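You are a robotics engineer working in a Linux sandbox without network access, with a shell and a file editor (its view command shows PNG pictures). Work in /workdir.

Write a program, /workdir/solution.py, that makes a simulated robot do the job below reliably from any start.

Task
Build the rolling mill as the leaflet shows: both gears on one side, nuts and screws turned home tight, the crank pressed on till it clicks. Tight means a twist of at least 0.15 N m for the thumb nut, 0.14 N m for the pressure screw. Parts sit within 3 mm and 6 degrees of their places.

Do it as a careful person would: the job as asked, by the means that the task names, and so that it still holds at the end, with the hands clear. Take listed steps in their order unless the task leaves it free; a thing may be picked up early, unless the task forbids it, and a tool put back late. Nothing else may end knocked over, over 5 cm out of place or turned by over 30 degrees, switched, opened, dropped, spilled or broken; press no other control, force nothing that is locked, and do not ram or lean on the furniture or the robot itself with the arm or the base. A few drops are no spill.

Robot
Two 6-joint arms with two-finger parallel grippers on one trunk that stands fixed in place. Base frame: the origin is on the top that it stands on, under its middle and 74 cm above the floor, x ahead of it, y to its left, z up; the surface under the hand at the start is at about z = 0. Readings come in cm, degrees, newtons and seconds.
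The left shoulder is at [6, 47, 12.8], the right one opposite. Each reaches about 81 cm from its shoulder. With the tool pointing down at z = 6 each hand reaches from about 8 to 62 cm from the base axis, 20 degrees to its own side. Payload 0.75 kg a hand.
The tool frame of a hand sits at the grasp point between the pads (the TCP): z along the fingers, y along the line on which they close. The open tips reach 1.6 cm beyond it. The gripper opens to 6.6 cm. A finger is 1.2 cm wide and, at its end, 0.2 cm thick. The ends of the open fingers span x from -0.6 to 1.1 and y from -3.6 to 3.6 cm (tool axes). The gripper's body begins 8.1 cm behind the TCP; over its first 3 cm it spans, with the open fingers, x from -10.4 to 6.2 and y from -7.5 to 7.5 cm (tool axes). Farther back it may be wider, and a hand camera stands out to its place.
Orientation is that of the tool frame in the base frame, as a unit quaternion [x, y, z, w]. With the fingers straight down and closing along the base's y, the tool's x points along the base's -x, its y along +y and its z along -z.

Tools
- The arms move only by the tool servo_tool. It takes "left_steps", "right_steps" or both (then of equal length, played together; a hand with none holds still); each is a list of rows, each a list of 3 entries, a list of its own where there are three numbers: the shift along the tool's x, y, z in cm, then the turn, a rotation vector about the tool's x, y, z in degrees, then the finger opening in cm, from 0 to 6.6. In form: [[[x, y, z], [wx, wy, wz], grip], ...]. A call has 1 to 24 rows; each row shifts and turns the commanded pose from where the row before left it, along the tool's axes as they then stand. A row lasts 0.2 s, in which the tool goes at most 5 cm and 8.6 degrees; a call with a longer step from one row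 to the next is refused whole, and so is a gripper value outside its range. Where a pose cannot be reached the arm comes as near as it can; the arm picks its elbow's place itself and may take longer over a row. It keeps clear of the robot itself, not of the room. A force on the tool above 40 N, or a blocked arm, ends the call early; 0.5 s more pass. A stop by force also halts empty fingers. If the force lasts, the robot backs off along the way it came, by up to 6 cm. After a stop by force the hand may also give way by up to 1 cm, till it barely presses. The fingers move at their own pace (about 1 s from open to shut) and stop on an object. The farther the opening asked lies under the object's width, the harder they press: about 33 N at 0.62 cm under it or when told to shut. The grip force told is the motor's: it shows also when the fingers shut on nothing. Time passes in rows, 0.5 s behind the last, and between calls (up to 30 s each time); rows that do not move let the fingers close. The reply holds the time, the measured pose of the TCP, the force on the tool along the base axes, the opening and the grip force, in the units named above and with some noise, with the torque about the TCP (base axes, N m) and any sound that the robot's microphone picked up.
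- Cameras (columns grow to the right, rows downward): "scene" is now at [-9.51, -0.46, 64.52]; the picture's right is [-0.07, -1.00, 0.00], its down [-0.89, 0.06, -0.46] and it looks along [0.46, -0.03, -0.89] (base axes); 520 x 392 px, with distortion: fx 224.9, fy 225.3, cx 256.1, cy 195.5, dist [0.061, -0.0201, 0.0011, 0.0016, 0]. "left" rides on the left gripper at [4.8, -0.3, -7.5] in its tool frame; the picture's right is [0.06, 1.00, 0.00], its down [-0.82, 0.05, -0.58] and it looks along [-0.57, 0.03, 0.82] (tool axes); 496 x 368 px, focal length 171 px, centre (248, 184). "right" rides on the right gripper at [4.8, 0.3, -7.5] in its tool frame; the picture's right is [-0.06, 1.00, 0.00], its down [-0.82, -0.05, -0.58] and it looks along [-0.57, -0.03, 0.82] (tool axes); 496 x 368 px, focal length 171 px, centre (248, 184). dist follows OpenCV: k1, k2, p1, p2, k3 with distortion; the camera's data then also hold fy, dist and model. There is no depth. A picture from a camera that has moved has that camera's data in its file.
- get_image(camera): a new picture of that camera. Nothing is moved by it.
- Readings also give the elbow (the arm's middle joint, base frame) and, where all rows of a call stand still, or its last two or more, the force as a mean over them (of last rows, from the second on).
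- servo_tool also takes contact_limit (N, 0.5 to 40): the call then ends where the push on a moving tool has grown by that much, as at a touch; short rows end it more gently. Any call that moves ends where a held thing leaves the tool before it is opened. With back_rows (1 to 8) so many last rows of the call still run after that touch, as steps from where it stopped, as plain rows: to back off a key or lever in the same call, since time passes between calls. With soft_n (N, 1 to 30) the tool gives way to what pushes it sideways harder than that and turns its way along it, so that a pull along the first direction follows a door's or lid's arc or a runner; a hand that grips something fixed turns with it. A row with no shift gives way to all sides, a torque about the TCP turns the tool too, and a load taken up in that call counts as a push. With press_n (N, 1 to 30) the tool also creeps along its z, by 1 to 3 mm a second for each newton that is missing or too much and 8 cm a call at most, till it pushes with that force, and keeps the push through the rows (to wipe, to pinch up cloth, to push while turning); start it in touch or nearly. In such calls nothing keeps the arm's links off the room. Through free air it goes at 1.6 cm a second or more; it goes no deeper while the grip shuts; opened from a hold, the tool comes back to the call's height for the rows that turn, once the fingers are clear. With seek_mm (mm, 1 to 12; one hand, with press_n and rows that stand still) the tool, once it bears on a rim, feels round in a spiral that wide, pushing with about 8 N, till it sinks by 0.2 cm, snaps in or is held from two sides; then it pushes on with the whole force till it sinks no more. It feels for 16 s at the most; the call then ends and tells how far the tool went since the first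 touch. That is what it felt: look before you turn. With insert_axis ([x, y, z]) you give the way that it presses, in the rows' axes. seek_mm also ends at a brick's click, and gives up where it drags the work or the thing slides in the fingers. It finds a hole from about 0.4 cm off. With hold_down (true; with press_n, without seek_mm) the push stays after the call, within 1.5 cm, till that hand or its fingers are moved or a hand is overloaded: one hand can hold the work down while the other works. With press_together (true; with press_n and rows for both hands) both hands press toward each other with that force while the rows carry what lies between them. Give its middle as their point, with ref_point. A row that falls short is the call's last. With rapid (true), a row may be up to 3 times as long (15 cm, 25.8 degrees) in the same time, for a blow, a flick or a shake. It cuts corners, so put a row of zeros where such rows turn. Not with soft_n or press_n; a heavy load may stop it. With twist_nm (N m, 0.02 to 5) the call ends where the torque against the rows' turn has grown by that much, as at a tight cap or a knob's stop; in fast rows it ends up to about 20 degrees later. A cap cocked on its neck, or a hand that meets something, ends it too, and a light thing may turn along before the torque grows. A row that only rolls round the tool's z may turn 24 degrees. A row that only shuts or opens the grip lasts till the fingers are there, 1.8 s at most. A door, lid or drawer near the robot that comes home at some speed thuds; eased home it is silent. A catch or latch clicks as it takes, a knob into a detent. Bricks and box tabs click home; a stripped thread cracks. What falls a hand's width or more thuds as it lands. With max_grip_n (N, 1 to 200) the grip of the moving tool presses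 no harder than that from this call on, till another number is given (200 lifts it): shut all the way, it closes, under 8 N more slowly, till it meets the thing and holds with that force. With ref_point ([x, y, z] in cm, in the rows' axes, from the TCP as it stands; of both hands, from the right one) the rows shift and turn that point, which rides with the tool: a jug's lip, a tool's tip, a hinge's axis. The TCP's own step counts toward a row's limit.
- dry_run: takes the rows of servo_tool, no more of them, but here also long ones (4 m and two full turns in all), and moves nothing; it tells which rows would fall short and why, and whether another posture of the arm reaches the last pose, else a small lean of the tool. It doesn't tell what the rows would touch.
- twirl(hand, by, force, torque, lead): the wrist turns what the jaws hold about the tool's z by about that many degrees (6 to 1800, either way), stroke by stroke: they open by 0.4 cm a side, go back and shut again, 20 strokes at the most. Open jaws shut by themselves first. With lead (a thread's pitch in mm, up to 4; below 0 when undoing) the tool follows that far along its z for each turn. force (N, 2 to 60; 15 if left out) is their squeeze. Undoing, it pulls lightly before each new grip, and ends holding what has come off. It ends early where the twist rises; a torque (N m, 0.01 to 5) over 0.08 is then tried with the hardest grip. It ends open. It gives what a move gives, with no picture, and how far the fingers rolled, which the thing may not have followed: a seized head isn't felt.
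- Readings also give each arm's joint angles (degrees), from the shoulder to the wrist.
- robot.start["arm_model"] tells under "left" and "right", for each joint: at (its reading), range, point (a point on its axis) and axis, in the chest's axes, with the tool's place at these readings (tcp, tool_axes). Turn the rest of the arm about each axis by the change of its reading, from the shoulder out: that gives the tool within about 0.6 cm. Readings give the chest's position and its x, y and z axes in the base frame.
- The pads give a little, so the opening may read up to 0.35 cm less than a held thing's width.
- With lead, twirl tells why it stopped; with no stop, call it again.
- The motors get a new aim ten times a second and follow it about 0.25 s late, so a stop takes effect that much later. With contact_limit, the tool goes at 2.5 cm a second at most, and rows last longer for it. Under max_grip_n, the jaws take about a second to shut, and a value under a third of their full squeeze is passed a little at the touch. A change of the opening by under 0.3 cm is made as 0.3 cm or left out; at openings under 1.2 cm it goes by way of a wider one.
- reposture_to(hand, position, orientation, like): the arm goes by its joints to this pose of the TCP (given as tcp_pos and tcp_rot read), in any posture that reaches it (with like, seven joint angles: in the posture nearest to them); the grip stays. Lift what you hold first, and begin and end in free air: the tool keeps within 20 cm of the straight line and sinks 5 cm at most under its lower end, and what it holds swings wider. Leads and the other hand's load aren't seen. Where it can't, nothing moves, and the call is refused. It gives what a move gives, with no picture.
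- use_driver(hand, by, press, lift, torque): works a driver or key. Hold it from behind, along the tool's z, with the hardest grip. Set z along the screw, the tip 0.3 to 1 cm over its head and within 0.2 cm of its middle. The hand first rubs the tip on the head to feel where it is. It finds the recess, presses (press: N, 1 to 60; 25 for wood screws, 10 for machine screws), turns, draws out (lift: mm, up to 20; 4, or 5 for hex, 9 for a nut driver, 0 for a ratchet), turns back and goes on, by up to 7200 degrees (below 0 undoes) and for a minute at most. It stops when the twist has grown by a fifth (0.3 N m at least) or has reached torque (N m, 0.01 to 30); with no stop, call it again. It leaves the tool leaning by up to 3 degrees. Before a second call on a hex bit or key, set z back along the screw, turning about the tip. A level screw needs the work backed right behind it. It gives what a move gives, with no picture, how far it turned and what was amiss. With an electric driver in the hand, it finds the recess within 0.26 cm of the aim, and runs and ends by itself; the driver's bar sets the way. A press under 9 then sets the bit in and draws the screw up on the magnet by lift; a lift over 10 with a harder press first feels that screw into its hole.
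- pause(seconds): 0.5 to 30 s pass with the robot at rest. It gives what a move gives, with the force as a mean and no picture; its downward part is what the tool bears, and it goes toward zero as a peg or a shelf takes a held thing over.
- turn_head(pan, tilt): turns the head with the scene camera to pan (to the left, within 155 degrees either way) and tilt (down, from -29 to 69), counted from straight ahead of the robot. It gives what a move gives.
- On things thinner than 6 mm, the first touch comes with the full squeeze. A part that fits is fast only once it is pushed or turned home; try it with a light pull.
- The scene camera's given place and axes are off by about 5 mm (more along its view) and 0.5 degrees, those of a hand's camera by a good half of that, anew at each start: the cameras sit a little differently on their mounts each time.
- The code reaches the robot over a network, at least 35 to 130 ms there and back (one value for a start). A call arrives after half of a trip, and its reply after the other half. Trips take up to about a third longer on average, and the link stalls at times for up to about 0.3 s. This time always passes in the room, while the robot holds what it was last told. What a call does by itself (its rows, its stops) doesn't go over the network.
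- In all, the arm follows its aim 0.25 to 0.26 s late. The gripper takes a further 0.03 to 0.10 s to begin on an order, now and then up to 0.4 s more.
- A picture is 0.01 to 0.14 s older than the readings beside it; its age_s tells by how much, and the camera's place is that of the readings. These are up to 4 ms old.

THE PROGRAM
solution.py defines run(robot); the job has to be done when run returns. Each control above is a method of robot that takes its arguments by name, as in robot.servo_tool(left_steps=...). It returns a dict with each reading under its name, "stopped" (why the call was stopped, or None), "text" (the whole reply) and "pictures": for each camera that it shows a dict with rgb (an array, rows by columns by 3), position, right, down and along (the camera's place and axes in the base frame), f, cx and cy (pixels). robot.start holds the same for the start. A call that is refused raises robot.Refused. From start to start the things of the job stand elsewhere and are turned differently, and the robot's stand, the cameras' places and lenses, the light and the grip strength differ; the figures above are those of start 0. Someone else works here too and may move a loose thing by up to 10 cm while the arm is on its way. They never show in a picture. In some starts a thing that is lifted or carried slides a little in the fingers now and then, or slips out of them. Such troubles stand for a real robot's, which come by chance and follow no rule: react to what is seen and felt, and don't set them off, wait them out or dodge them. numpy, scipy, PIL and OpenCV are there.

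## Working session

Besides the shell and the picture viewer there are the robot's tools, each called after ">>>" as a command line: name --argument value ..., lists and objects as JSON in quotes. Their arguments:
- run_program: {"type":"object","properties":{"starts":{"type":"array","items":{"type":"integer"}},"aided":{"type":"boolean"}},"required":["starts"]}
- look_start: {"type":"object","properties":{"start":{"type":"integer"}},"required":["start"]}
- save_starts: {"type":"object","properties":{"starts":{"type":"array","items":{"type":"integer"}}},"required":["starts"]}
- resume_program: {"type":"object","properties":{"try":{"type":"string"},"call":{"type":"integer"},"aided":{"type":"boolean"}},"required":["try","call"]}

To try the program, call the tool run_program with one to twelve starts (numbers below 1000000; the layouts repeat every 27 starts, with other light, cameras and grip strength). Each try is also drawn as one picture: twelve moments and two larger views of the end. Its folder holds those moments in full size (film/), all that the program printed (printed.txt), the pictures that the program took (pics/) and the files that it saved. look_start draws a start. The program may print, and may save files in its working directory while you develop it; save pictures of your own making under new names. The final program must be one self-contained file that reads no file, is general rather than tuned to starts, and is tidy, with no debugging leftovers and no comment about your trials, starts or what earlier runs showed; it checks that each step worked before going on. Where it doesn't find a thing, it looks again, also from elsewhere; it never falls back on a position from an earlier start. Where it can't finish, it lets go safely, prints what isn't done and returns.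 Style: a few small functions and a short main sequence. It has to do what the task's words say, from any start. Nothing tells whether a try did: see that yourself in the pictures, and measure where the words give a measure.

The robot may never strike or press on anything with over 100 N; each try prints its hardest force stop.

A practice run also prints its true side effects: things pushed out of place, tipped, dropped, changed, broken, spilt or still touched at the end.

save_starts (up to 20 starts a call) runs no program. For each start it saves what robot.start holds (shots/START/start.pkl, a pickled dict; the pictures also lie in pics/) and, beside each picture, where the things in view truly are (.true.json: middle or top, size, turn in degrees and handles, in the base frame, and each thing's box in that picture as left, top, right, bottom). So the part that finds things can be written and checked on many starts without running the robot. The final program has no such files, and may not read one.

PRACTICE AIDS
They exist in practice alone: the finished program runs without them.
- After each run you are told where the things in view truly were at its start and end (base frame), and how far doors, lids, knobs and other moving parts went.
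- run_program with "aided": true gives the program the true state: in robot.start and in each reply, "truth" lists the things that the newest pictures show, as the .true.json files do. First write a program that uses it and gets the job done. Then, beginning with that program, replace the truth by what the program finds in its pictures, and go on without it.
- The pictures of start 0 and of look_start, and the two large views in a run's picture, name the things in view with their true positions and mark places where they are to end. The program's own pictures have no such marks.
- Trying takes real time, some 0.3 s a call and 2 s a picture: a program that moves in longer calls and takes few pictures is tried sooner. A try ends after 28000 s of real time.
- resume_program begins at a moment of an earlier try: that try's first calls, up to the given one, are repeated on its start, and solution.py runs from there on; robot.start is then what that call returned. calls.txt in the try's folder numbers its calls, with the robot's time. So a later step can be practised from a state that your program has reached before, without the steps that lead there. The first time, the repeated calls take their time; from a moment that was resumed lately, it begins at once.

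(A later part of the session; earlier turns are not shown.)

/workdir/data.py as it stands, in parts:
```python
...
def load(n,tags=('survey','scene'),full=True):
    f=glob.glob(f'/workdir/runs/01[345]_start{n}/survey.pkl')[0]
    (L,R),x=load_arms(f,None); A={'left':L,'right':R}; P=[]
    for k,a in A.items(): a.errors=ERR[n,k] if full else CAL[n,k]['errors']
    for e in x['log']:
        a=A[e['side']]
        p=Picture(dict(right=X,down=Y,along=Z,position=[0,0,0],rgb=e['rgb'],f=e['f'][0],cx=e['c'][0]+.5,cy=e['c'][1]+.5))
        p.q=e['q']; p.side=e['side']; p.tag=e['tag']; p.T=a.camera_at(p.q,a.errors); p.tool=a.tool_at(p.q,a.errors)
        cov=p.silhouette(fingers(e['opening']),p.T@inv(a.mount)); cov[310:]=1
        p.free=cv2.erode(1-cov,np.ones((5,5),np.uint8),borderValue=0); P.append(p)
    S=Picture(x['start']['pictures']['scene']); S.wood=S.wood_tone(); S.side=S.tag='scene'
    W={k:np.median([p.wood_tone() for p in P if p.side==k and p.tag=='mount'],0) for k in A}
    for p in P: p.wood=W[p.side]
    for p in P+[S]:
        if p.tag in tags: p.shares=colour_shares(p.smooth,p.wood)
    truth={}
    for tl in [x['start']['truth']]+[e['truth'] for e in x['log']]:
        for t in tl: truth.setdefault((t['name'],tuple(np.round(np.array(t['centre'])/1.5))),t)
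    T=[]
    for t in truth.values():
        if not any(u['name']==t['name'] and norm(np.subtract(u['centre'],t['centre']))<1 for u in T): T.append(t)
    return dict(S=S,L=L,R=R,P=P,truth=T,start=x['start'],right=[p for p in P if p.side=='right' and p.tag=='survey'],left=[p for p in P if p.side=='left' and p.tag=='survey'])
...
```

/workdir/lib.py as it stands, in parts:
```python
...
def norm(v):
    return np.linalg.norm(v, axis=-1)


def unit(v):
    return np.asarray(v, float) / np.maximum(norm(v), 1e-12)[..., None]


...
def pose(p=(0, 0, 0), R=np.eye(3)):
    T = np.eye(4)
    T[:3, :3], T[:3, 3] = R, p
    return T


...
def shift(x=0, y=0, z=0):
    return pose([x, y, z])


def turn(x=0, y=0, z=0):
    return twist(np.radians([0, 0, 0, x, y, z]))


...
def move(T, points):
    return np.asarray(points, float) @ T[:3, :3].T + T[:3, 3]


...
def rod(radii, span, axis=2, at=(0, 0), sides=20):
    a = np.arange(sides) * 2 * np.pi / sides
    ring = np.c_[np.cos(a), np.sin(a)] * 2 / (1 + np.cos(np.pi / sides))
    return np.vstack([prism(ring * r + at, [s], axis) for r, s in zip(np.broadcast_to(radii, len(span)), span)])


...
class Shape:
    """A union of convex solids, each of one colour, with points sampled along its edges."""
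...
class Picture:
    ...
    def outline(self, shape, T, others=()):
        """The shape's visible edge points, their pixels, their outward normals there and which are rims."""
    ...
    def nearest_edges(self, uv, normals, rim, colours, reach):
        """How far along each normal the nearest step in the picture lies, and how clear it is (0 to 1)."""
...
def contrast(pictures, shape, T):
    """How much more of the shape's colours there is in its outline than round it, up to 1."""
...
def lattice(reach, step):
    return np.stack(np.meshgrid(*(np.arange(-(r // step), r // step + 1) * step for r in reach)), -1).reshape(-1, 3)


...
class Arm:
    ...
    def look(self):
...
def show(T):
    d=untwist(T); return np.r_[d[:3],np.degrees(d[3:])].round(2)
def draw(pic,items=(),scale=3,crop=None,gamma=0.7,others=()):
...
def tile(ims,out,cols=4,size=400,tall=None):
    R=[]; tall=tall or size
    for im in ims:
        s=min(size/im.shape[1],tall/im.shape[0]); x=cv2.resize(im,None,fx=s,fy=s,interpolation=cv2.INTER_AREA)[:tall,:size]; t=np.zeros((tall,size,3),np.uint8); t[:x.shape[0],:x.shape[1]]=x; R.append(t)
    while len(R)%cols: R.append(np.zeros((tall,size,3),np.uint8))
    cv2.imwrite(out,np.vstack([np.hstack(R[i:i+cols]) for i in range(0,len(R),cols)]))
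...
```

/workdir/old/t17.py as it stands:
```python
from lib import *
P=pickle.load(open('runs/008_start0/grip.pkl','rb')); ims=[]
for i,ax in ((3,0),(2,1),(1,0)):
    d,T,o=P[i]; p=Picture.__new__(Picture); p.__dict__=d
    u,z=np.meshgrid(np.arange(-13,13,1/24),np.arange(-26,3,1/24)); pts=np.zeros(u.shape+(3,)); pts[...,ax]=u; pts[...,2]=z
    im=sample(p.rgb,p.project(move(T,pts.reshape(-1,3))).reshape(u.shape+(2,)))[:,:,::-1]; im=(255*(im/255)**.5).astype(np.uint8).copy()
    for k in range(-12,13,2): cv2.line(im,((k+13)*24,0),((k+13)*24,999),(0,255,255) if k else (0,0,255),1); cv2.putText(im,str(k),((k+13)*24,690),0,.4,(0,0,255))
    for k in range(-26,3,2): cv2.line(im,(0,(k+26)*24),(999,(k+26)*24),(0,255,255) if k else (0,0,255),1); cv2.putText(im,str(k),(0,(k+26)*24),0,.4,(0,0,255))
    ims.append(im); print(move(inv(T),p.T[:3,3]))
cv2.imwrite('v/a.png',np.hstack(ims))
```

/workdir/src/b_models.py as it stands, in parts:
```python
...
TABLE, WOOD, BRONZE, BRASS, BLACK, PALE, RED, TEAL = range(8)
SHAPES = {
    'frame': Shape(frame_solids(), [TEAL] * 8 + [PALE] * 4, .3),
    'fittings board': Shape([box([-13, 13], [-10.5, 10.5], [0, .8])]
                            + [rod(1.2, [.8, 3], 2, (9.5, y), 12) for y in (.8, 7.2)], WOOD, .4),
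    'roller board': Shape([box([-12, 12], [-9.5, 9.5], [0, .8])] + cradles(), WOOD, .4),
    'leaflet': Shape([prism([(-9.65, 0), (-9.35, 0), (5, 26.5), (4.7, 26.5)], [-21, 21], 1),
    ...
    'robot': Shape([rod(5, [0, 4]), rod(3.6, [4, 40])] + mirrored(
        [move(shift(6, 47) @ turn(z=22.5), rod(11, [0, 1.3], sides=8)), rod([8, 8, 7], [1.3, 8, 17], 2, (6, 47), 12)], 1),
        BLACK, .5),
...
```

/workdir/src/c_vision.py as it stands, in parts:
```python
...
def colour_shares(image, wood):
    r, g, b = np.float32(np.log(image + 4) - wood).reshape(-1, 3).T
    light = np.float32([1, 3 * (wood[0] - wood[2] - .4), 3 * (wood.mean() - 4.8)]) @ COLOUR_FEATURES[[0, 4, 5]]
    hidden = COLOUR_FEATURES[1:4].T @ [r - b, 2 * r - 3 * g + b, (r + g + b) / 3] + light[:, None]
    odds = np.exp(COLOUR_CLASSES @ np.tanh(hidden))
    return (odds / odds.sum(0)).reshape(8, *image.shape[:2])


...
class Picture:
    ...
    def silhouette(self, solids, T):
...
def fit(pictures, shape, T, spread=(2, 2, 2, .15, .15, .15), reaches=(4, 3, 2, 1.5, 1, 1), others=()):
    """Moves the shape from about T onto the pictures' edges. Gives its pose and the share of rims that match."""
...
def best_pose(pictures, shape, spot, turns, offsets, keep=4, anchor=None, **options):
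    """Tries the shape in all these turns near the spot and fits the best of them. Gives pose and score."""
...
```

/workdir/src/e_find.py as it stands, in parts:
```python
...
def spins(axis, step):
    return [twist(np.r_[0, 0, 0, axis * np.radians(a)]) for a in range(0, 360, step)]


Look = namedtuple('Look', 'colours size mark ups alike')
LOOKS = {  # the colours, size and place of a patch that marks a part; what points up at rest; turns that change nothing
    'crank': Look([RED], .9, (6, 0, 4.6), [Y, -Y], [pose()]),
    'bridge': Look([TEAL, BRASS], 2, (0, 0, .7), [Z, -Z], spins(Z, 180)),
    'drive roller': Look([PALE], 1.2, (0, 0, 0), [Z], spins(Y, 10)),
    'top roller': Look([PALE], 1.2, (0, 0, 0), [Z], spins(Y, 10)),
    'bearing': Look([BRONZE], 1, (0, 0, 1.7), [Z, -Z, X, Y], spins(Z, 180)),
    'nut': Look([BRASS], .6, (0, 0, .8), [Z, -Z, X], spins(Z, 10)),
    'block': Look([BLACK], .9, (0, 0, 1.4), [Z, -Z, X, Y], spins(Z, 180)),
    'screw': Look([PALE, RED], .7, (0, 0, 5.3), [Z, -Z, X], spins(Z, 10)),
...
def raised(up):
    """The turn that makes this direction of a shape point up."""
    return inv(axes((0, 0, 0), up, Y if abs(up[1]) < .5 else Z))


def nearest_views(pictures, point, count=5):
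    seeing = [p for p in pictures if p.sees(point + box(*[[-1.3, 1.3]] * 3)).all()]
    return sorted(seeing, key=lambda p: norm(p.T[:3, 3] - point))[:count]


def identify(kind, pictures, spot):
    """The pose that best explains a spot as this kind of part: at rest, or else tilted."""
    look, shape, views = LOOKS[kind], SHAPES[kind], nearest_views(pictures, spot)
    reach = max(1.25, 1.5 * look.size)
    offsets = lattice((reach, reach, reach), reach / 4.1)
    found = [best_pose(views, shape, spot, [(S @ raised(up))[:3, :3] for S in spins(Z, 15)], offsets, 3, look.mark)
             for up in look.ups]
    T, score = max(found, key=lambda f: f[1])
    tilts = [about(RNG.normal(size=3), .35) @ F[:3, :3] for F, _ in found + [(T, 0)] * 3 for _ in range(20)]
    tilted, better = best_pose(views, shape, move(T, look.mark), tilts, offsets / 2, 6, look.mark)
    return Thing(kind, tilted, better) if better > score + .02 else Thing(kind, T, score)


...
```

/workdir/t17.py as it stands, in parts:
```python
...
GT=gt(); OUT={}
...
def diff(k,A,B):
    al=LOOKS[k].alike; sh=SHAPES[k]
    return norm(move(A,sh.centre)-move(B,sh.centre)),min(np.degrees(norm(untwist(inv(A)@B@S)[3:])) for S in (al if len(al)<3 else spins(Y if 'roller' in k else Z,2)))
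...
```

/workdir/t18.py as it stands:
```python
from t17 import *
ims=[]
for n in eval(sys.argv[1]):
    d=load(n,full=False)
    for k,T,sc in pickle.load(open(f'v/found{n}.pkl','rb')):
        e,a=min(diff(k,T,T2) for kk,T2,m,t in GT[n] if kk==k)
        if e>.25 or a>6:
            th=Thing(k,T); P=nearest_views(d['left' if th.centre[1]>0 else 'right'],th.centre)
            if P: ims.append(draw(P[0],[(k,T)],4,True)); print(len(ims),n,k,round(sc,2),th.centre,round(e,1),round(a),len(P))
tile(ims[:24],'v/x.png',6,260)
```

View /workdir/v/x.png

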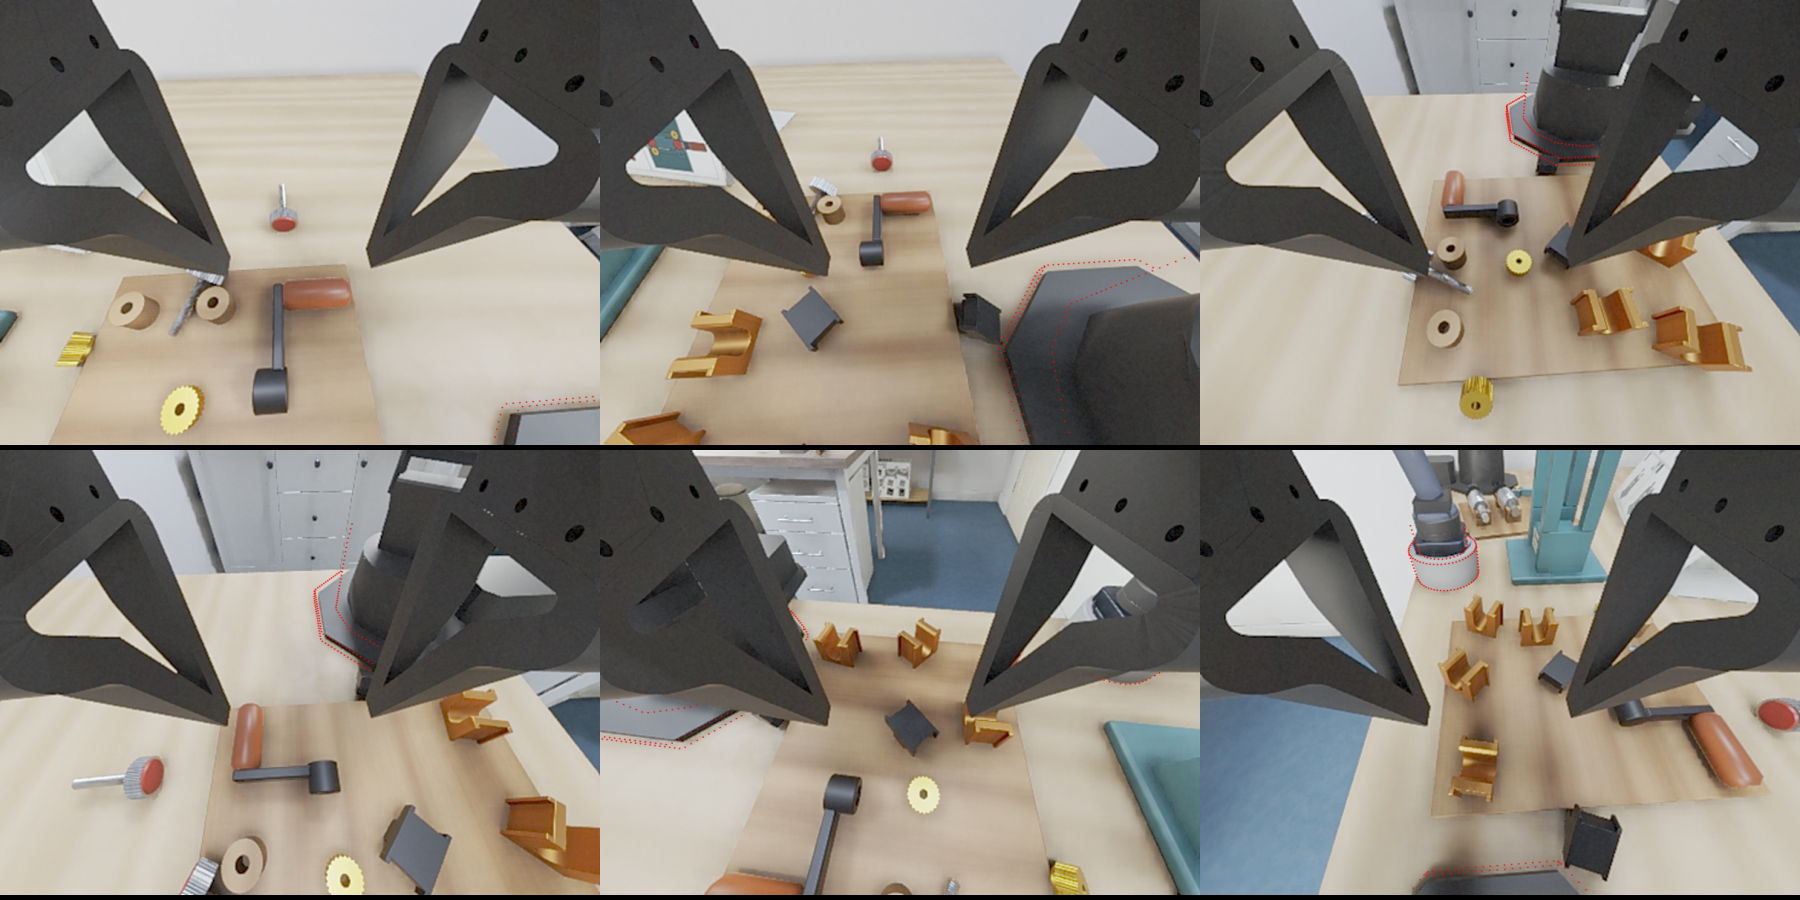

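```bash
cd /workdir && cat > t20.py <<'E'
from t17 import *
ims=[]
for n in (14,4,11,18):
    d=load(n,tags=(),full=False); P=[d['right'][i] for i in (1,2,8,9,10,6,5)]; e=d['R'].errors[6:9]
    res=[]
    for r in np.arange(10,11.3,.2):
        for h in (.6,.8,1.,1.2):
            sh=Shape([move(turn(z=22.5),rod(r,[0,h],sides=8))],BLACK,.3); T,m=fit(P,sh,shift(6,-47,0),(.7,.7,.02,.001,.001,.03),(8,6,4,3,2,1.5,1)); res.append((m,r,h,T))
    m,r,h,T=max(res,key=lambda r:r[0]); print(n,'plate',m,r,h,show(T),'base err',e)
    if n in(14,11):
        sh=Shape([move(turn(z=22.5),rod(r,[0,h],sides=8)),rod(6.3,[h,8],sides=24)],BLACK,.3)
        for i in (1,2,3): ims.append(draw(P[i],[(sh,T)],2,None,.45))
tile(ims,'v/x.png',3,600,450)
E
python3 t20.py
```

```text
14 plate 0.6312246737884859 10.599999999999998 1.0 [  5.9  -47.01   0.02   0.03   0.01  -0.22] base err [-0.25  0.34  0.05]
4 plate 0.6924678137543004 10.599999999999998 1.0 [  6.02 -47.03   0.05   0.01  -0.03   0.09] base err [-0.01 -0.01  0.04]
11 plate 0.7173782423799261 10.599999999999998 1.0 [  6.01 -47.1    0.02   0.    -0.02   0.05] base err [0.29 0.31 0.09]
18 plate 0.7006835678359726 10.599999999999998 1.0 [  5.93 -47.07   0.04   0.01  -0.02  -0.08] base err [-0.08  0.12  0.04]
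```

View /workdir/v/x.png

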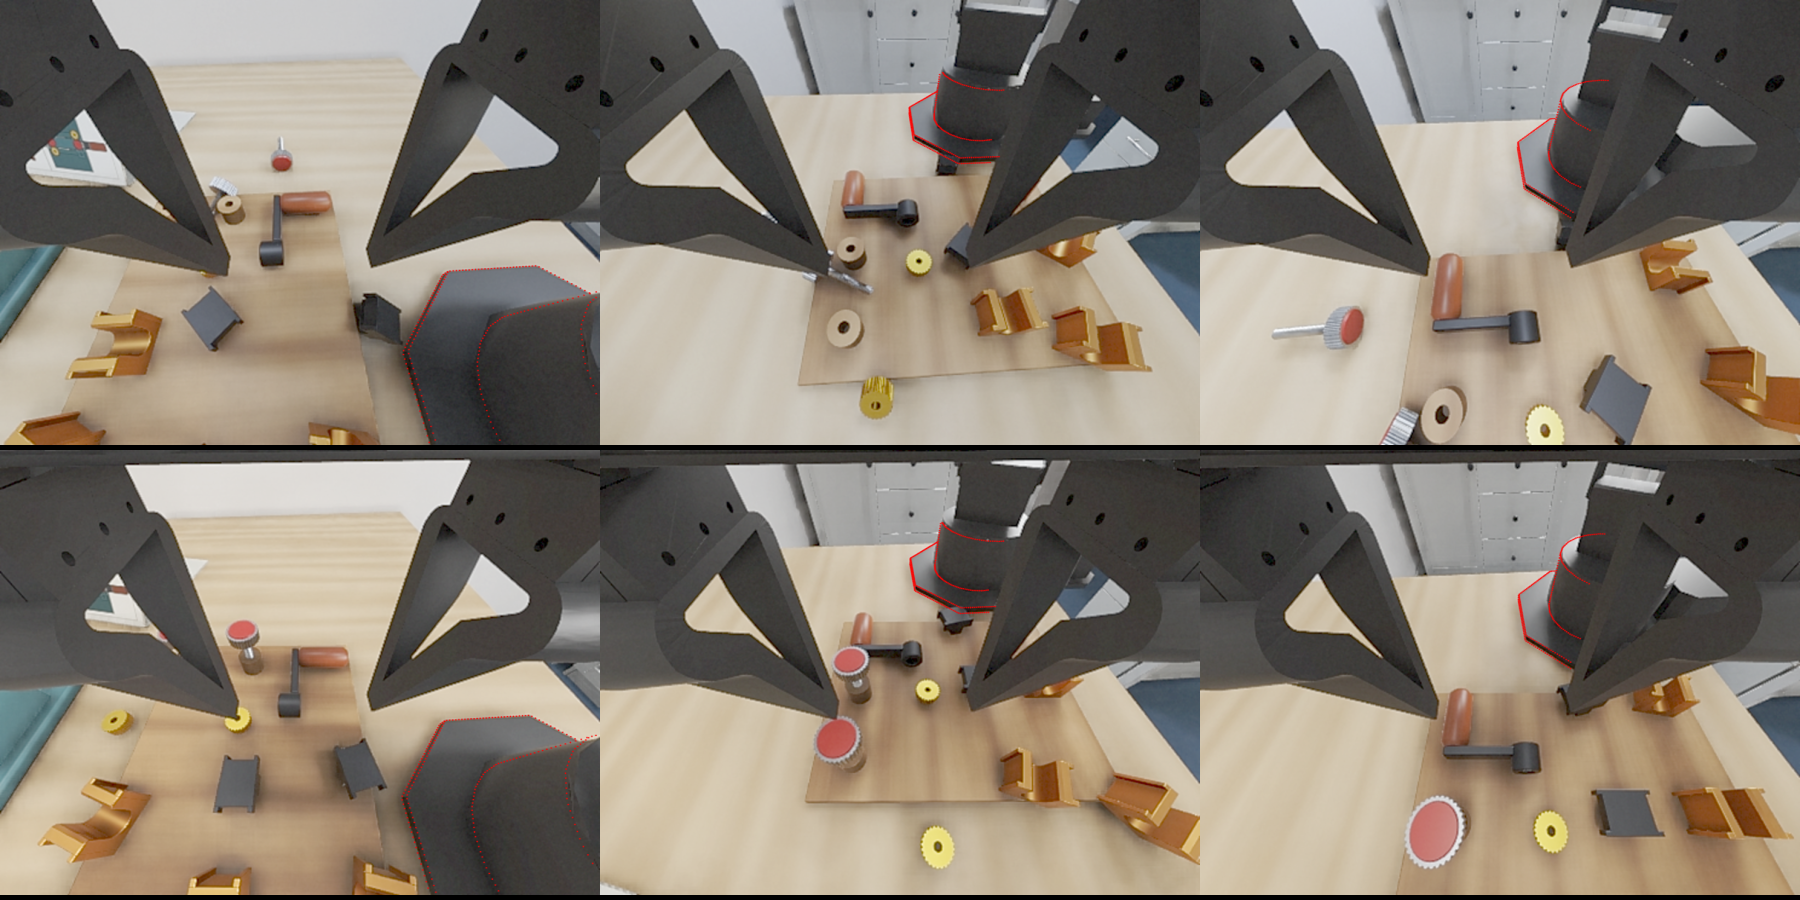

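```bash
cd /workdir && python3 - <<'E'
s=open('src/b_models.py').read()
s=s.replace("rod(11, [0, 1.3], sides=8)), rod([8, 8, 7], [1.3, 8, 17], 2, (6, 47), 12)]","rod(10.6, [0, 1], sides=8)), rod([6.5, 6.5, 6], [1, 8, 16], 2, (6, 47), 12)]")
open('src/b_models.py','w').write(s)
s=open('src/e_find.py').read()
s=s.replace("'block': Look([BLACK], .9, (0, 0, 1.4), [Z, -Z, X, Y],","'block': Look([BLACK], .9, (0, 0, 1.4), [Z, -Z, X, Y, unit([.87, 0, 1])],")
s=s.replace('''    found = [best_pose(views, shape, spot, [(S @ raised(up))[:3, :3] for S in spins(Z, 15)], offsets, 3, look.mark)
             for up in look.ups]''','''    found = [best_pose(views, shape, spot, distinct(kind, [S @ raised(up) for S in spins(Z, 15)]), offsets, 4, look.mark)
             for up in look.ups]''')
s=s.replace('''def nearest_views''','''def distinct(kind, poses):
    """The turns of these poses, without those that look the same as an earlier one."""
    alike, turns = np.array(LOOKS[kind].alike)[:, :3, :3], []
    for T in poses:
        if all((T[:3, :3] @ alike * R).sum((1, 2)).max() < 2.98 for R in turns):
            turns.append(T[:3, :3])
    return turns


def nearest_views''')
open('src/e_find.py','w').write(s)
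s=open('data.py').read()
s=s.replace("        if p.tag in tags: p.shares=colour_shares(p.smooth,p.wood)","        if p.tag in tags:\n            p.shares=colour_shares(p.smooth,p.wood); p.shares[BLACK,p.silhouette(SHAPES['robot'].solids,pose())>0]=.5")
open('data.py','w').write(s)
E
./build.sh exp/e9.py; export OMP_NUM_THREADS=1 OPENBLAS_NUM_THREADS=1; (python3 t17.py "(1,2,5,6,11,13,14)" > v/a.txt 2>&1 & python3 t17.py "(15,17,20,21,22,24)" > v/b.txt 2>&1; wait); sort -n v/a.txt v/b.txt; python3 t18.py "(1,2,5,6,11,13,14,15,17,20,21,22,24)"
```

```text
1 cr 0.70 (0.18) | br 0.85 | dr 0.58 (0.56) | to 0.58 | be 0.69!0.1/180 0.68 0.67 0.65 | nu 0.88 0.87 | bl 0.77 0.64 | sc 0.68 0.62 36
2 cr 0.67 (0.28) | br 0.84 | dr 0.54!6.5/1 (0.53) | to 0.42!6.6/1 | be 0.71!0.1/179 0.68 0.66 0.65 | nu 0.82 0.67 | bl 0.73 0.72 (0.30) | sc 0.59 0.48 (0.12) 32
5 cr 0.62 (0.26) | br 0.80 (0.32) | dr 0.54!6.5/1 (0.52) | to 0.50!6.5/2 | be 0.68 0.65 0.62 0.61 | nu 0.78 0.77 | bl 0.67 0.39!0.4/81 | sc 0.59 0.48 44
6 cr 0.69 | br 0.83 | dr 0.53 (0.52) | to 0.61 | be 0.68!0.2/177 0.65 0.62 0.62 | nu 0.76 0.75 | bl 0.68 0.64 | sc 0.63 0.56 (0.17) 34
11 cr 0.71 (0.30) | br 0.84 | dr 0.69 (0.57) | to 0.60 | be 0.72 0.70!0.1/179 0.67 0.66 | nu 0.89 0.88 | bl 0.79 0.72 | sc 0.65 0.64 36
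13 cr 0.63 | br 0.83 | dr 0.65 (0.57) | to 0.58 | be 0.65 0.62 0.58 0.54 | nu 0.78 0.69 | bl 0.54 0.46 | sc 0.57 0.57 (0.29) 37
14 cr 0.72 (0.22) | br 0.85!0.4/180 | dr 0.56!6.5/1 (0.43) | to 0.60!6.6/1 | be 0.68 0.66 0.65 0.61 | nu 0.89 0.77 | bl 0.72 0.60!0.4/90 | sc 0.74 0.60 (0.17) 32
15 cr 0.70 | br 0.84 | dr 0.61 (0.59) | to 0.63 | be 0.72 0.71 0.69 0.68!0.1/179 | nu 0.88 0.67 | bl 0.76 0.73 | sc 0.62 0.58 (0.34) 36
17 cr 0.65 | br 0.83!0.4/180 (0.27) | dr 0.67 (0.57) | to 0.62 | be 0.74 0.62!0.2/180 0.62 0.62 | nu 0.86 0.81 | bl 0.66 0.44!0.2/76 | sc 0.65 0.61 (0.37) 36
20 cr 0.63 | br 0.85 | dr 0.52!6.5/1 (0.43) | to 0.42!6.4/8 | be 0.71 0.67 0.66 0.63!0.2/179 | nu 0.83 0.79 | bl 0.69 0.63 | sc 0.61 0.53 37
21 cr 0.59 (0.28) | br 0.76 | dr 0.68 (0.54) | to 0.55 | be 0.67 0.62!0.3/179 0.59!0.3/1 0.58!0.3/0 | nu 0.78 0.76 | bl 0.66 0.64!0.3/0 | sc 0.55 0.53!0.4/0 (0.13) 43
22 cr 0.70 (0.28) | br 0.85 | dr 0.52!6.5/0 (0.48) | to 0.55!6.5/1 | be 0.70 0.67 0.65 0.63 | nu 0.85 0.85 | bl 0.78 0.54 | sc 0.66 0.55 (0.29) 32
24 cr 0.68 | br 0.81 | dr 0.62 (0.50) | to 0.53 | be 0.73 0.70 0.69 0.62 | nu 0.88 0.50!0.1/42 | bl 0.70 0.67 | sc 0.67 0.53 (0.17) 31
1 1 bearing 0.69 [  4.24 -23.76   2.55] 0.1 180 5
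2 2 drive roller 0.54 [ 9.4  24.72  2.95] 6.5 1 3
3 2 top roller 0.42 [ 3.02 26.19  3.4 ] 6.6 1 2
4 2 bearing 0.71 [  5.02 -23.06   2.59] 0.1 179 3
5 5 drive roller 0.54 [10.29 24.65  2.98] 6.5 1 4
6 5 top roller 0.5 [ 3.82 25.72  2.91] 6.5 2 3
7 5 block 0.39 [ 10.53 -35.46   1.21] 0.4 81 3
8 6 bearing 0.68 [  5.17 -33.22   2.59] 0.2 177 2
9 11 bearing 0.7 [  5.02 -23.54   2.55] 0.1 179 5
10 14 bridge 0.85 [19.27 33.64  1.22] 0.4 180 3
11 14 drive roller 0.56 [11.51 21.92  2.92] 6.5 1 4
12 14 top roller 0.6 [ 4.91 21.61  2.9 ] 6.6 1 2
13 14 block 0.6 [ 12.46 -35.03   1.33] 0.4 90 4
14 15 bearing 0.68 [ 18.27 -22.32   2.57] 0.1 179 5
15 17 bridge 0.83 [20.67 19.51  1.31] 0.4 180 5
16 17 bearing 0.62 [  0.42 -20.87   2.17] 0.2 180 5
17 17 block 0.44 [ 11.74 -35.46   1.18] 0.2 76 4
18 20 drive roller 0.52 [ 9.72 21.01  2.92] 6.5 1 4
19 20 top roller 0.42 [ 3.2  20.96  2.81] 6.4 8 1
20 20 bearing 0.63 [ 17.45 -13.14   2.59] 0.2 179 2
21 21 bearing 0.62 [  5.03 -34.03   2.51] 0.3 179 2
22 21 bearing 0.59 [  1.97 -20.17   2.54] 0.3 1 5
23 21 bearing 0.58 [  3.52 -25.62   2.49] 0.3 0 5
24 21 block 0.64 [ 13.74 -31.84   1.81] 0.3 0 5
25 21 screw 0.53 [ 24.31 -22.97   3.7 ] 0.4 0 5
26 22 drive roller 0.52 [ 9.37 23.42  2.89] 6.5 0 4
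27 22 top roller 0.55 [ 2.88 22.36  2.88] 6.5 1 1
28 24 nut 0.5 [  7.67 -34.57   1.  ] 0.1 42 2
```

View /workdir/v/x.png

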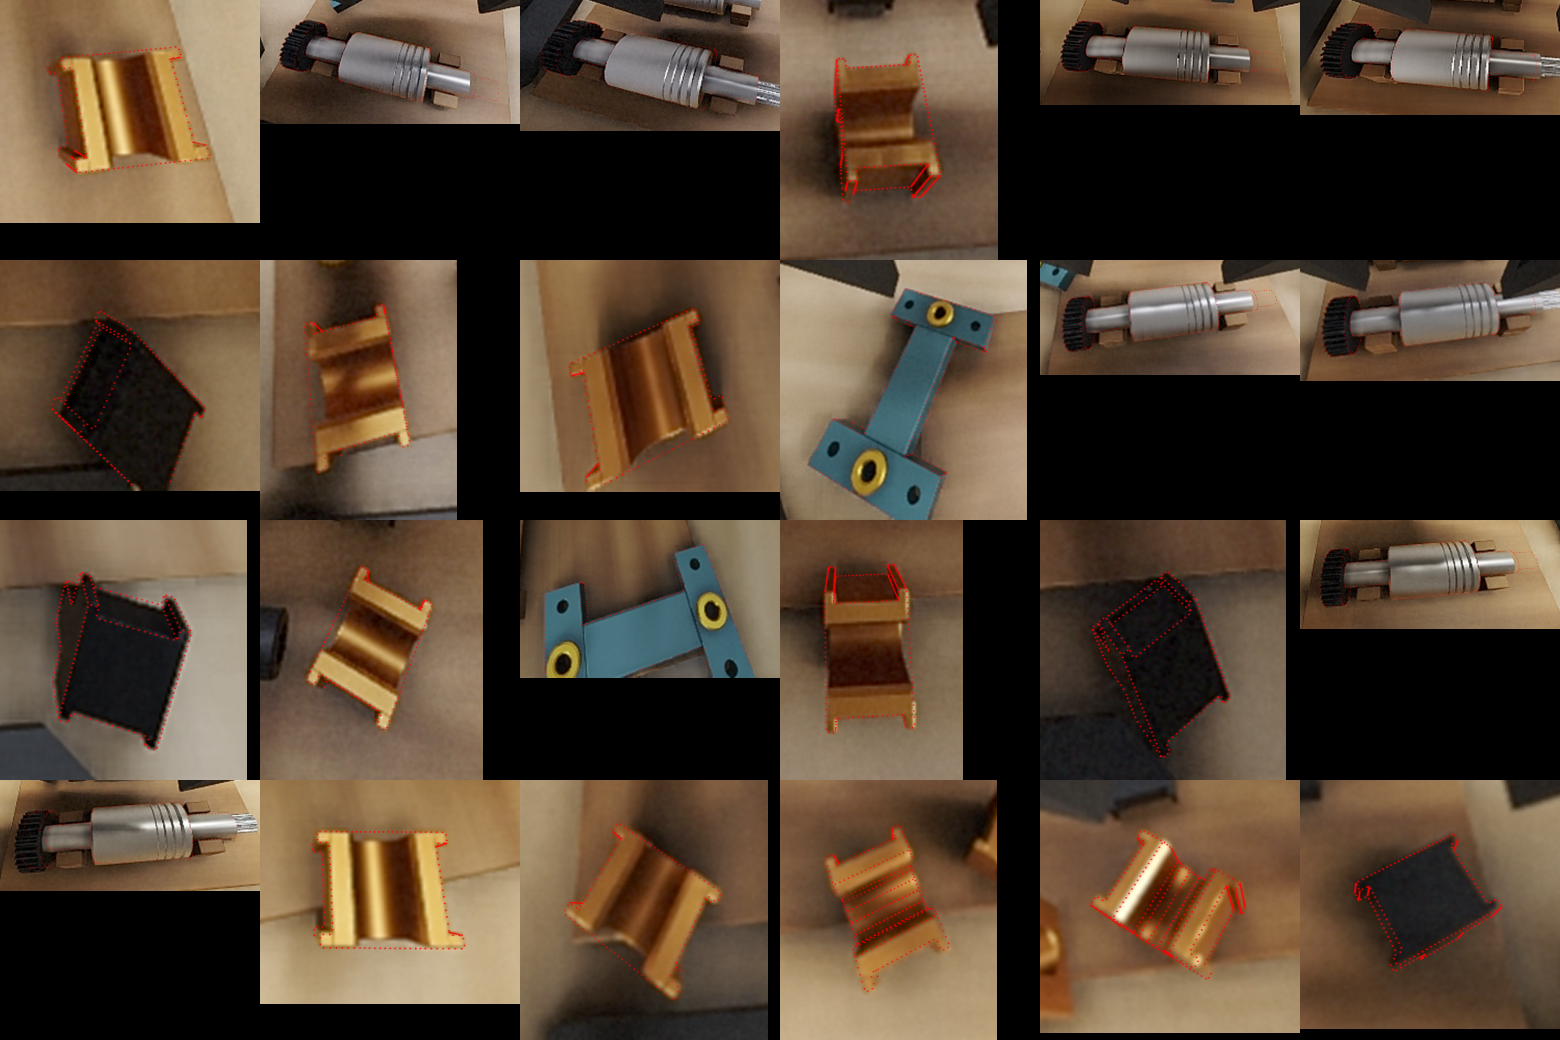

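```bash
cd /workdir && cat > t21.py <<'E'
from t17 import *
def edge_stats(P,shape,T):
    H=[];Rm=[];Ln=[]
    for p in P:
        pt,uv,n,rim=p.outline(shape,T)
        if not len(pt): continue
        gap,clear=p.nearest_edges(uv,n,rim,shape.colours,1)
        H.append(np.c_[gap,clear,rim,norm(move(T,pt)-p.T[:3,3])])
    return np.vstack(H) if H else np.zeros((0,4))
OUT=[]
for n in eval(sys.argv[1]):
    d=load(n,full=False)
    for k,T,m,t in GT[n]:
        if k not in('bearing','bridge','nut','block') or t['tilt'] not in (0,90) and t['tilt']>15: continue
        look=LOOKS[k]; shape=SHAPES[k]; spot=move(T,look.mark); V=nearest_views(d['left' if k=='bridge' else 'right'],spot)
        if not V: continue
        reach=max(1.25,1.5*look.size); off=lattice((reach,)*3,reach/4.1); C=[]
        for up in look.ups:
            F,s=best_pose(V,shape,spot,distinct(k,[S@raised(up) for S in spins(Z,15)]),off,3,look.mark)
            C.append((diff(k,F,T),contrast(V,shape,F),edge_stats(V,shape,F),F))
        OUT.append((n,k,t['tilt'],C))
pickle.dump(OUT,open(f'v/cand{sys.argv[2]}.pkl','wb'))
E
export OMP_NUM_THREADS=1 OPENBLAS_NUM_THREADS=1; time (python3 t21.py "range(0,27,2)" 0 & python3 t21.py "range(1,27,2)" 1; wait)
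cat > t22.py <<'E'
from lib import *
D=pickle.load(open('v/cand0.pkl','rb'))+pickle.load(open('v/cand1.pkl','rb'))
def run(name,f):
    o=[]
    for k in('bearing','bridge','nut','block'):
        M=[]
        for n,kk,tilt,C in D:
            if kk!=k: continue
            N=np.mean([c[2][:,2].sum() for c in C]); s=np.array([f(c[1],c[2],N) for c in C]); ok=np.array([c[0][1]<12 and c[0][0]<.5 for c in C])
            if ok.any() and not ok.all(): M.append(s[ok].max()-s[~ok].max())
        M=np.sort(M); o.append(f'{k} {len(M)} wrong {(M<0).sum()} low {M[:3].round(2)} med {np.median(M):.2f}')
    print(name,' | '.join(o))
for tol in(.7,1.):
  for p0 in(.15,.3,.45):
    run(f'sum {tol} {p0}',lambda c,E,N:(c+((E[:,1]*(abs(E[:,0])<tol))-p0).sum()/N/1.4)/2)
run('share',lambda c,E,N:(c+((E[:,1]*(abs(E[:,0])<.7))-.3).sum()/E[:,2].sum()/1.4)/2)
run('contrast',lambda c,E,N:c)
E
python3 t22.py
```

```text
sum 0.7 0.15 bearing 95 wrong 0 low [0.02 0.04 0.06] med 0.12 | bridge 27 wrong 0 low [0.08 0.08 0.08] med 0.10 | nut 49 wrong 0 low [0.01 0.01 0.02] med 0.06 | block 48 wrong 0 low [0.03 0.04 0.05] med 0.08
sum 0.7 0.3 bearing 95 wrong 2 low [-0.01 -0.    0.03] med 0.08 | bridge 27 wrong 0 low [0.06 0.06 0.06] med 0.08 | nut 49 wrong 0 low [0.04 0.04 0.05] med 0.09 | block 48 wrong 0 low [0.04 0.05 0.06] med 0.10
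sum 0.7 0.45 bearing 95 wrong 2 low [-0.04 -0.04  0.  ] med 0.05 | bridge 27 wrong 0 low [0.04 0.04 0.05] med 0.06 | nut 49 wrong 0 low [0.06 0.06 0.08] med 0.12 | block 48 wrong 0 low [0.04 0.05 0.06] med 0.12
sum 1.0 0.15 bearing 95 wrong 0 low [0.06 0.07 0.07] med 0.15 | bridge 27 wrong 0 low [0.1  0.1  0.11] med 0.12 | nut 49 wrong 1 low [-0.    0.01  0.03] med 0.05 | block 48 wrong 0 low [0.03 0.04 0.05] med 0.07
sum 1.0 0.3 bearing 95 wrong 0 low [0.02 0.05 0.05] med 0.11 | bridge 27 wrong 0 low [0.08 0.08 0.09] med 0.10 | nut 49 wrong 0 low [0.03 0.04 0.05] med 0.07 | block 48 wrong 0 low [0.03 0.04 0.06] med 0.09
sum 1.0 0.45 bearing 95 wrong 1 low [-0.01  0.01  0.02] med 0.08 | bridge 27 wrong 0 low [0.06 0.06 0.07] med 0.08 | nut 49 wrong 0 low [0.06 0.07 0.07] med 0.10 | block 48 wrong 0 low [0.03 0.04 0.06] med 0.11
share bearing 95 wrong 7 low [-0.08 -0.03 -0.02] med 0.04 | bridge 27 wrong 0 low [0.01 0.01 0.02] med 0.03 | nut 49 wrong 0 low [0.07 0.08 0.08] med 0.15 | block 48 wrong 0 low [0.04 0.06 0.07] med 0.13
contrast bearing 95 wrong 0 low [0.01 0.02 0.02] med 0.08 | bridge 27 wrong 0 low [0.06 0.06 0.06] med 0.07 | nut 49 wrong 20 low [-0.03 -0.01 -0.01] med 0.00 | block 48 wrong 1 low [-0.02  0.    0.  ] med 0.03
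real	1m42.883s
user	3m15.689s
sys	0m1.134s
```

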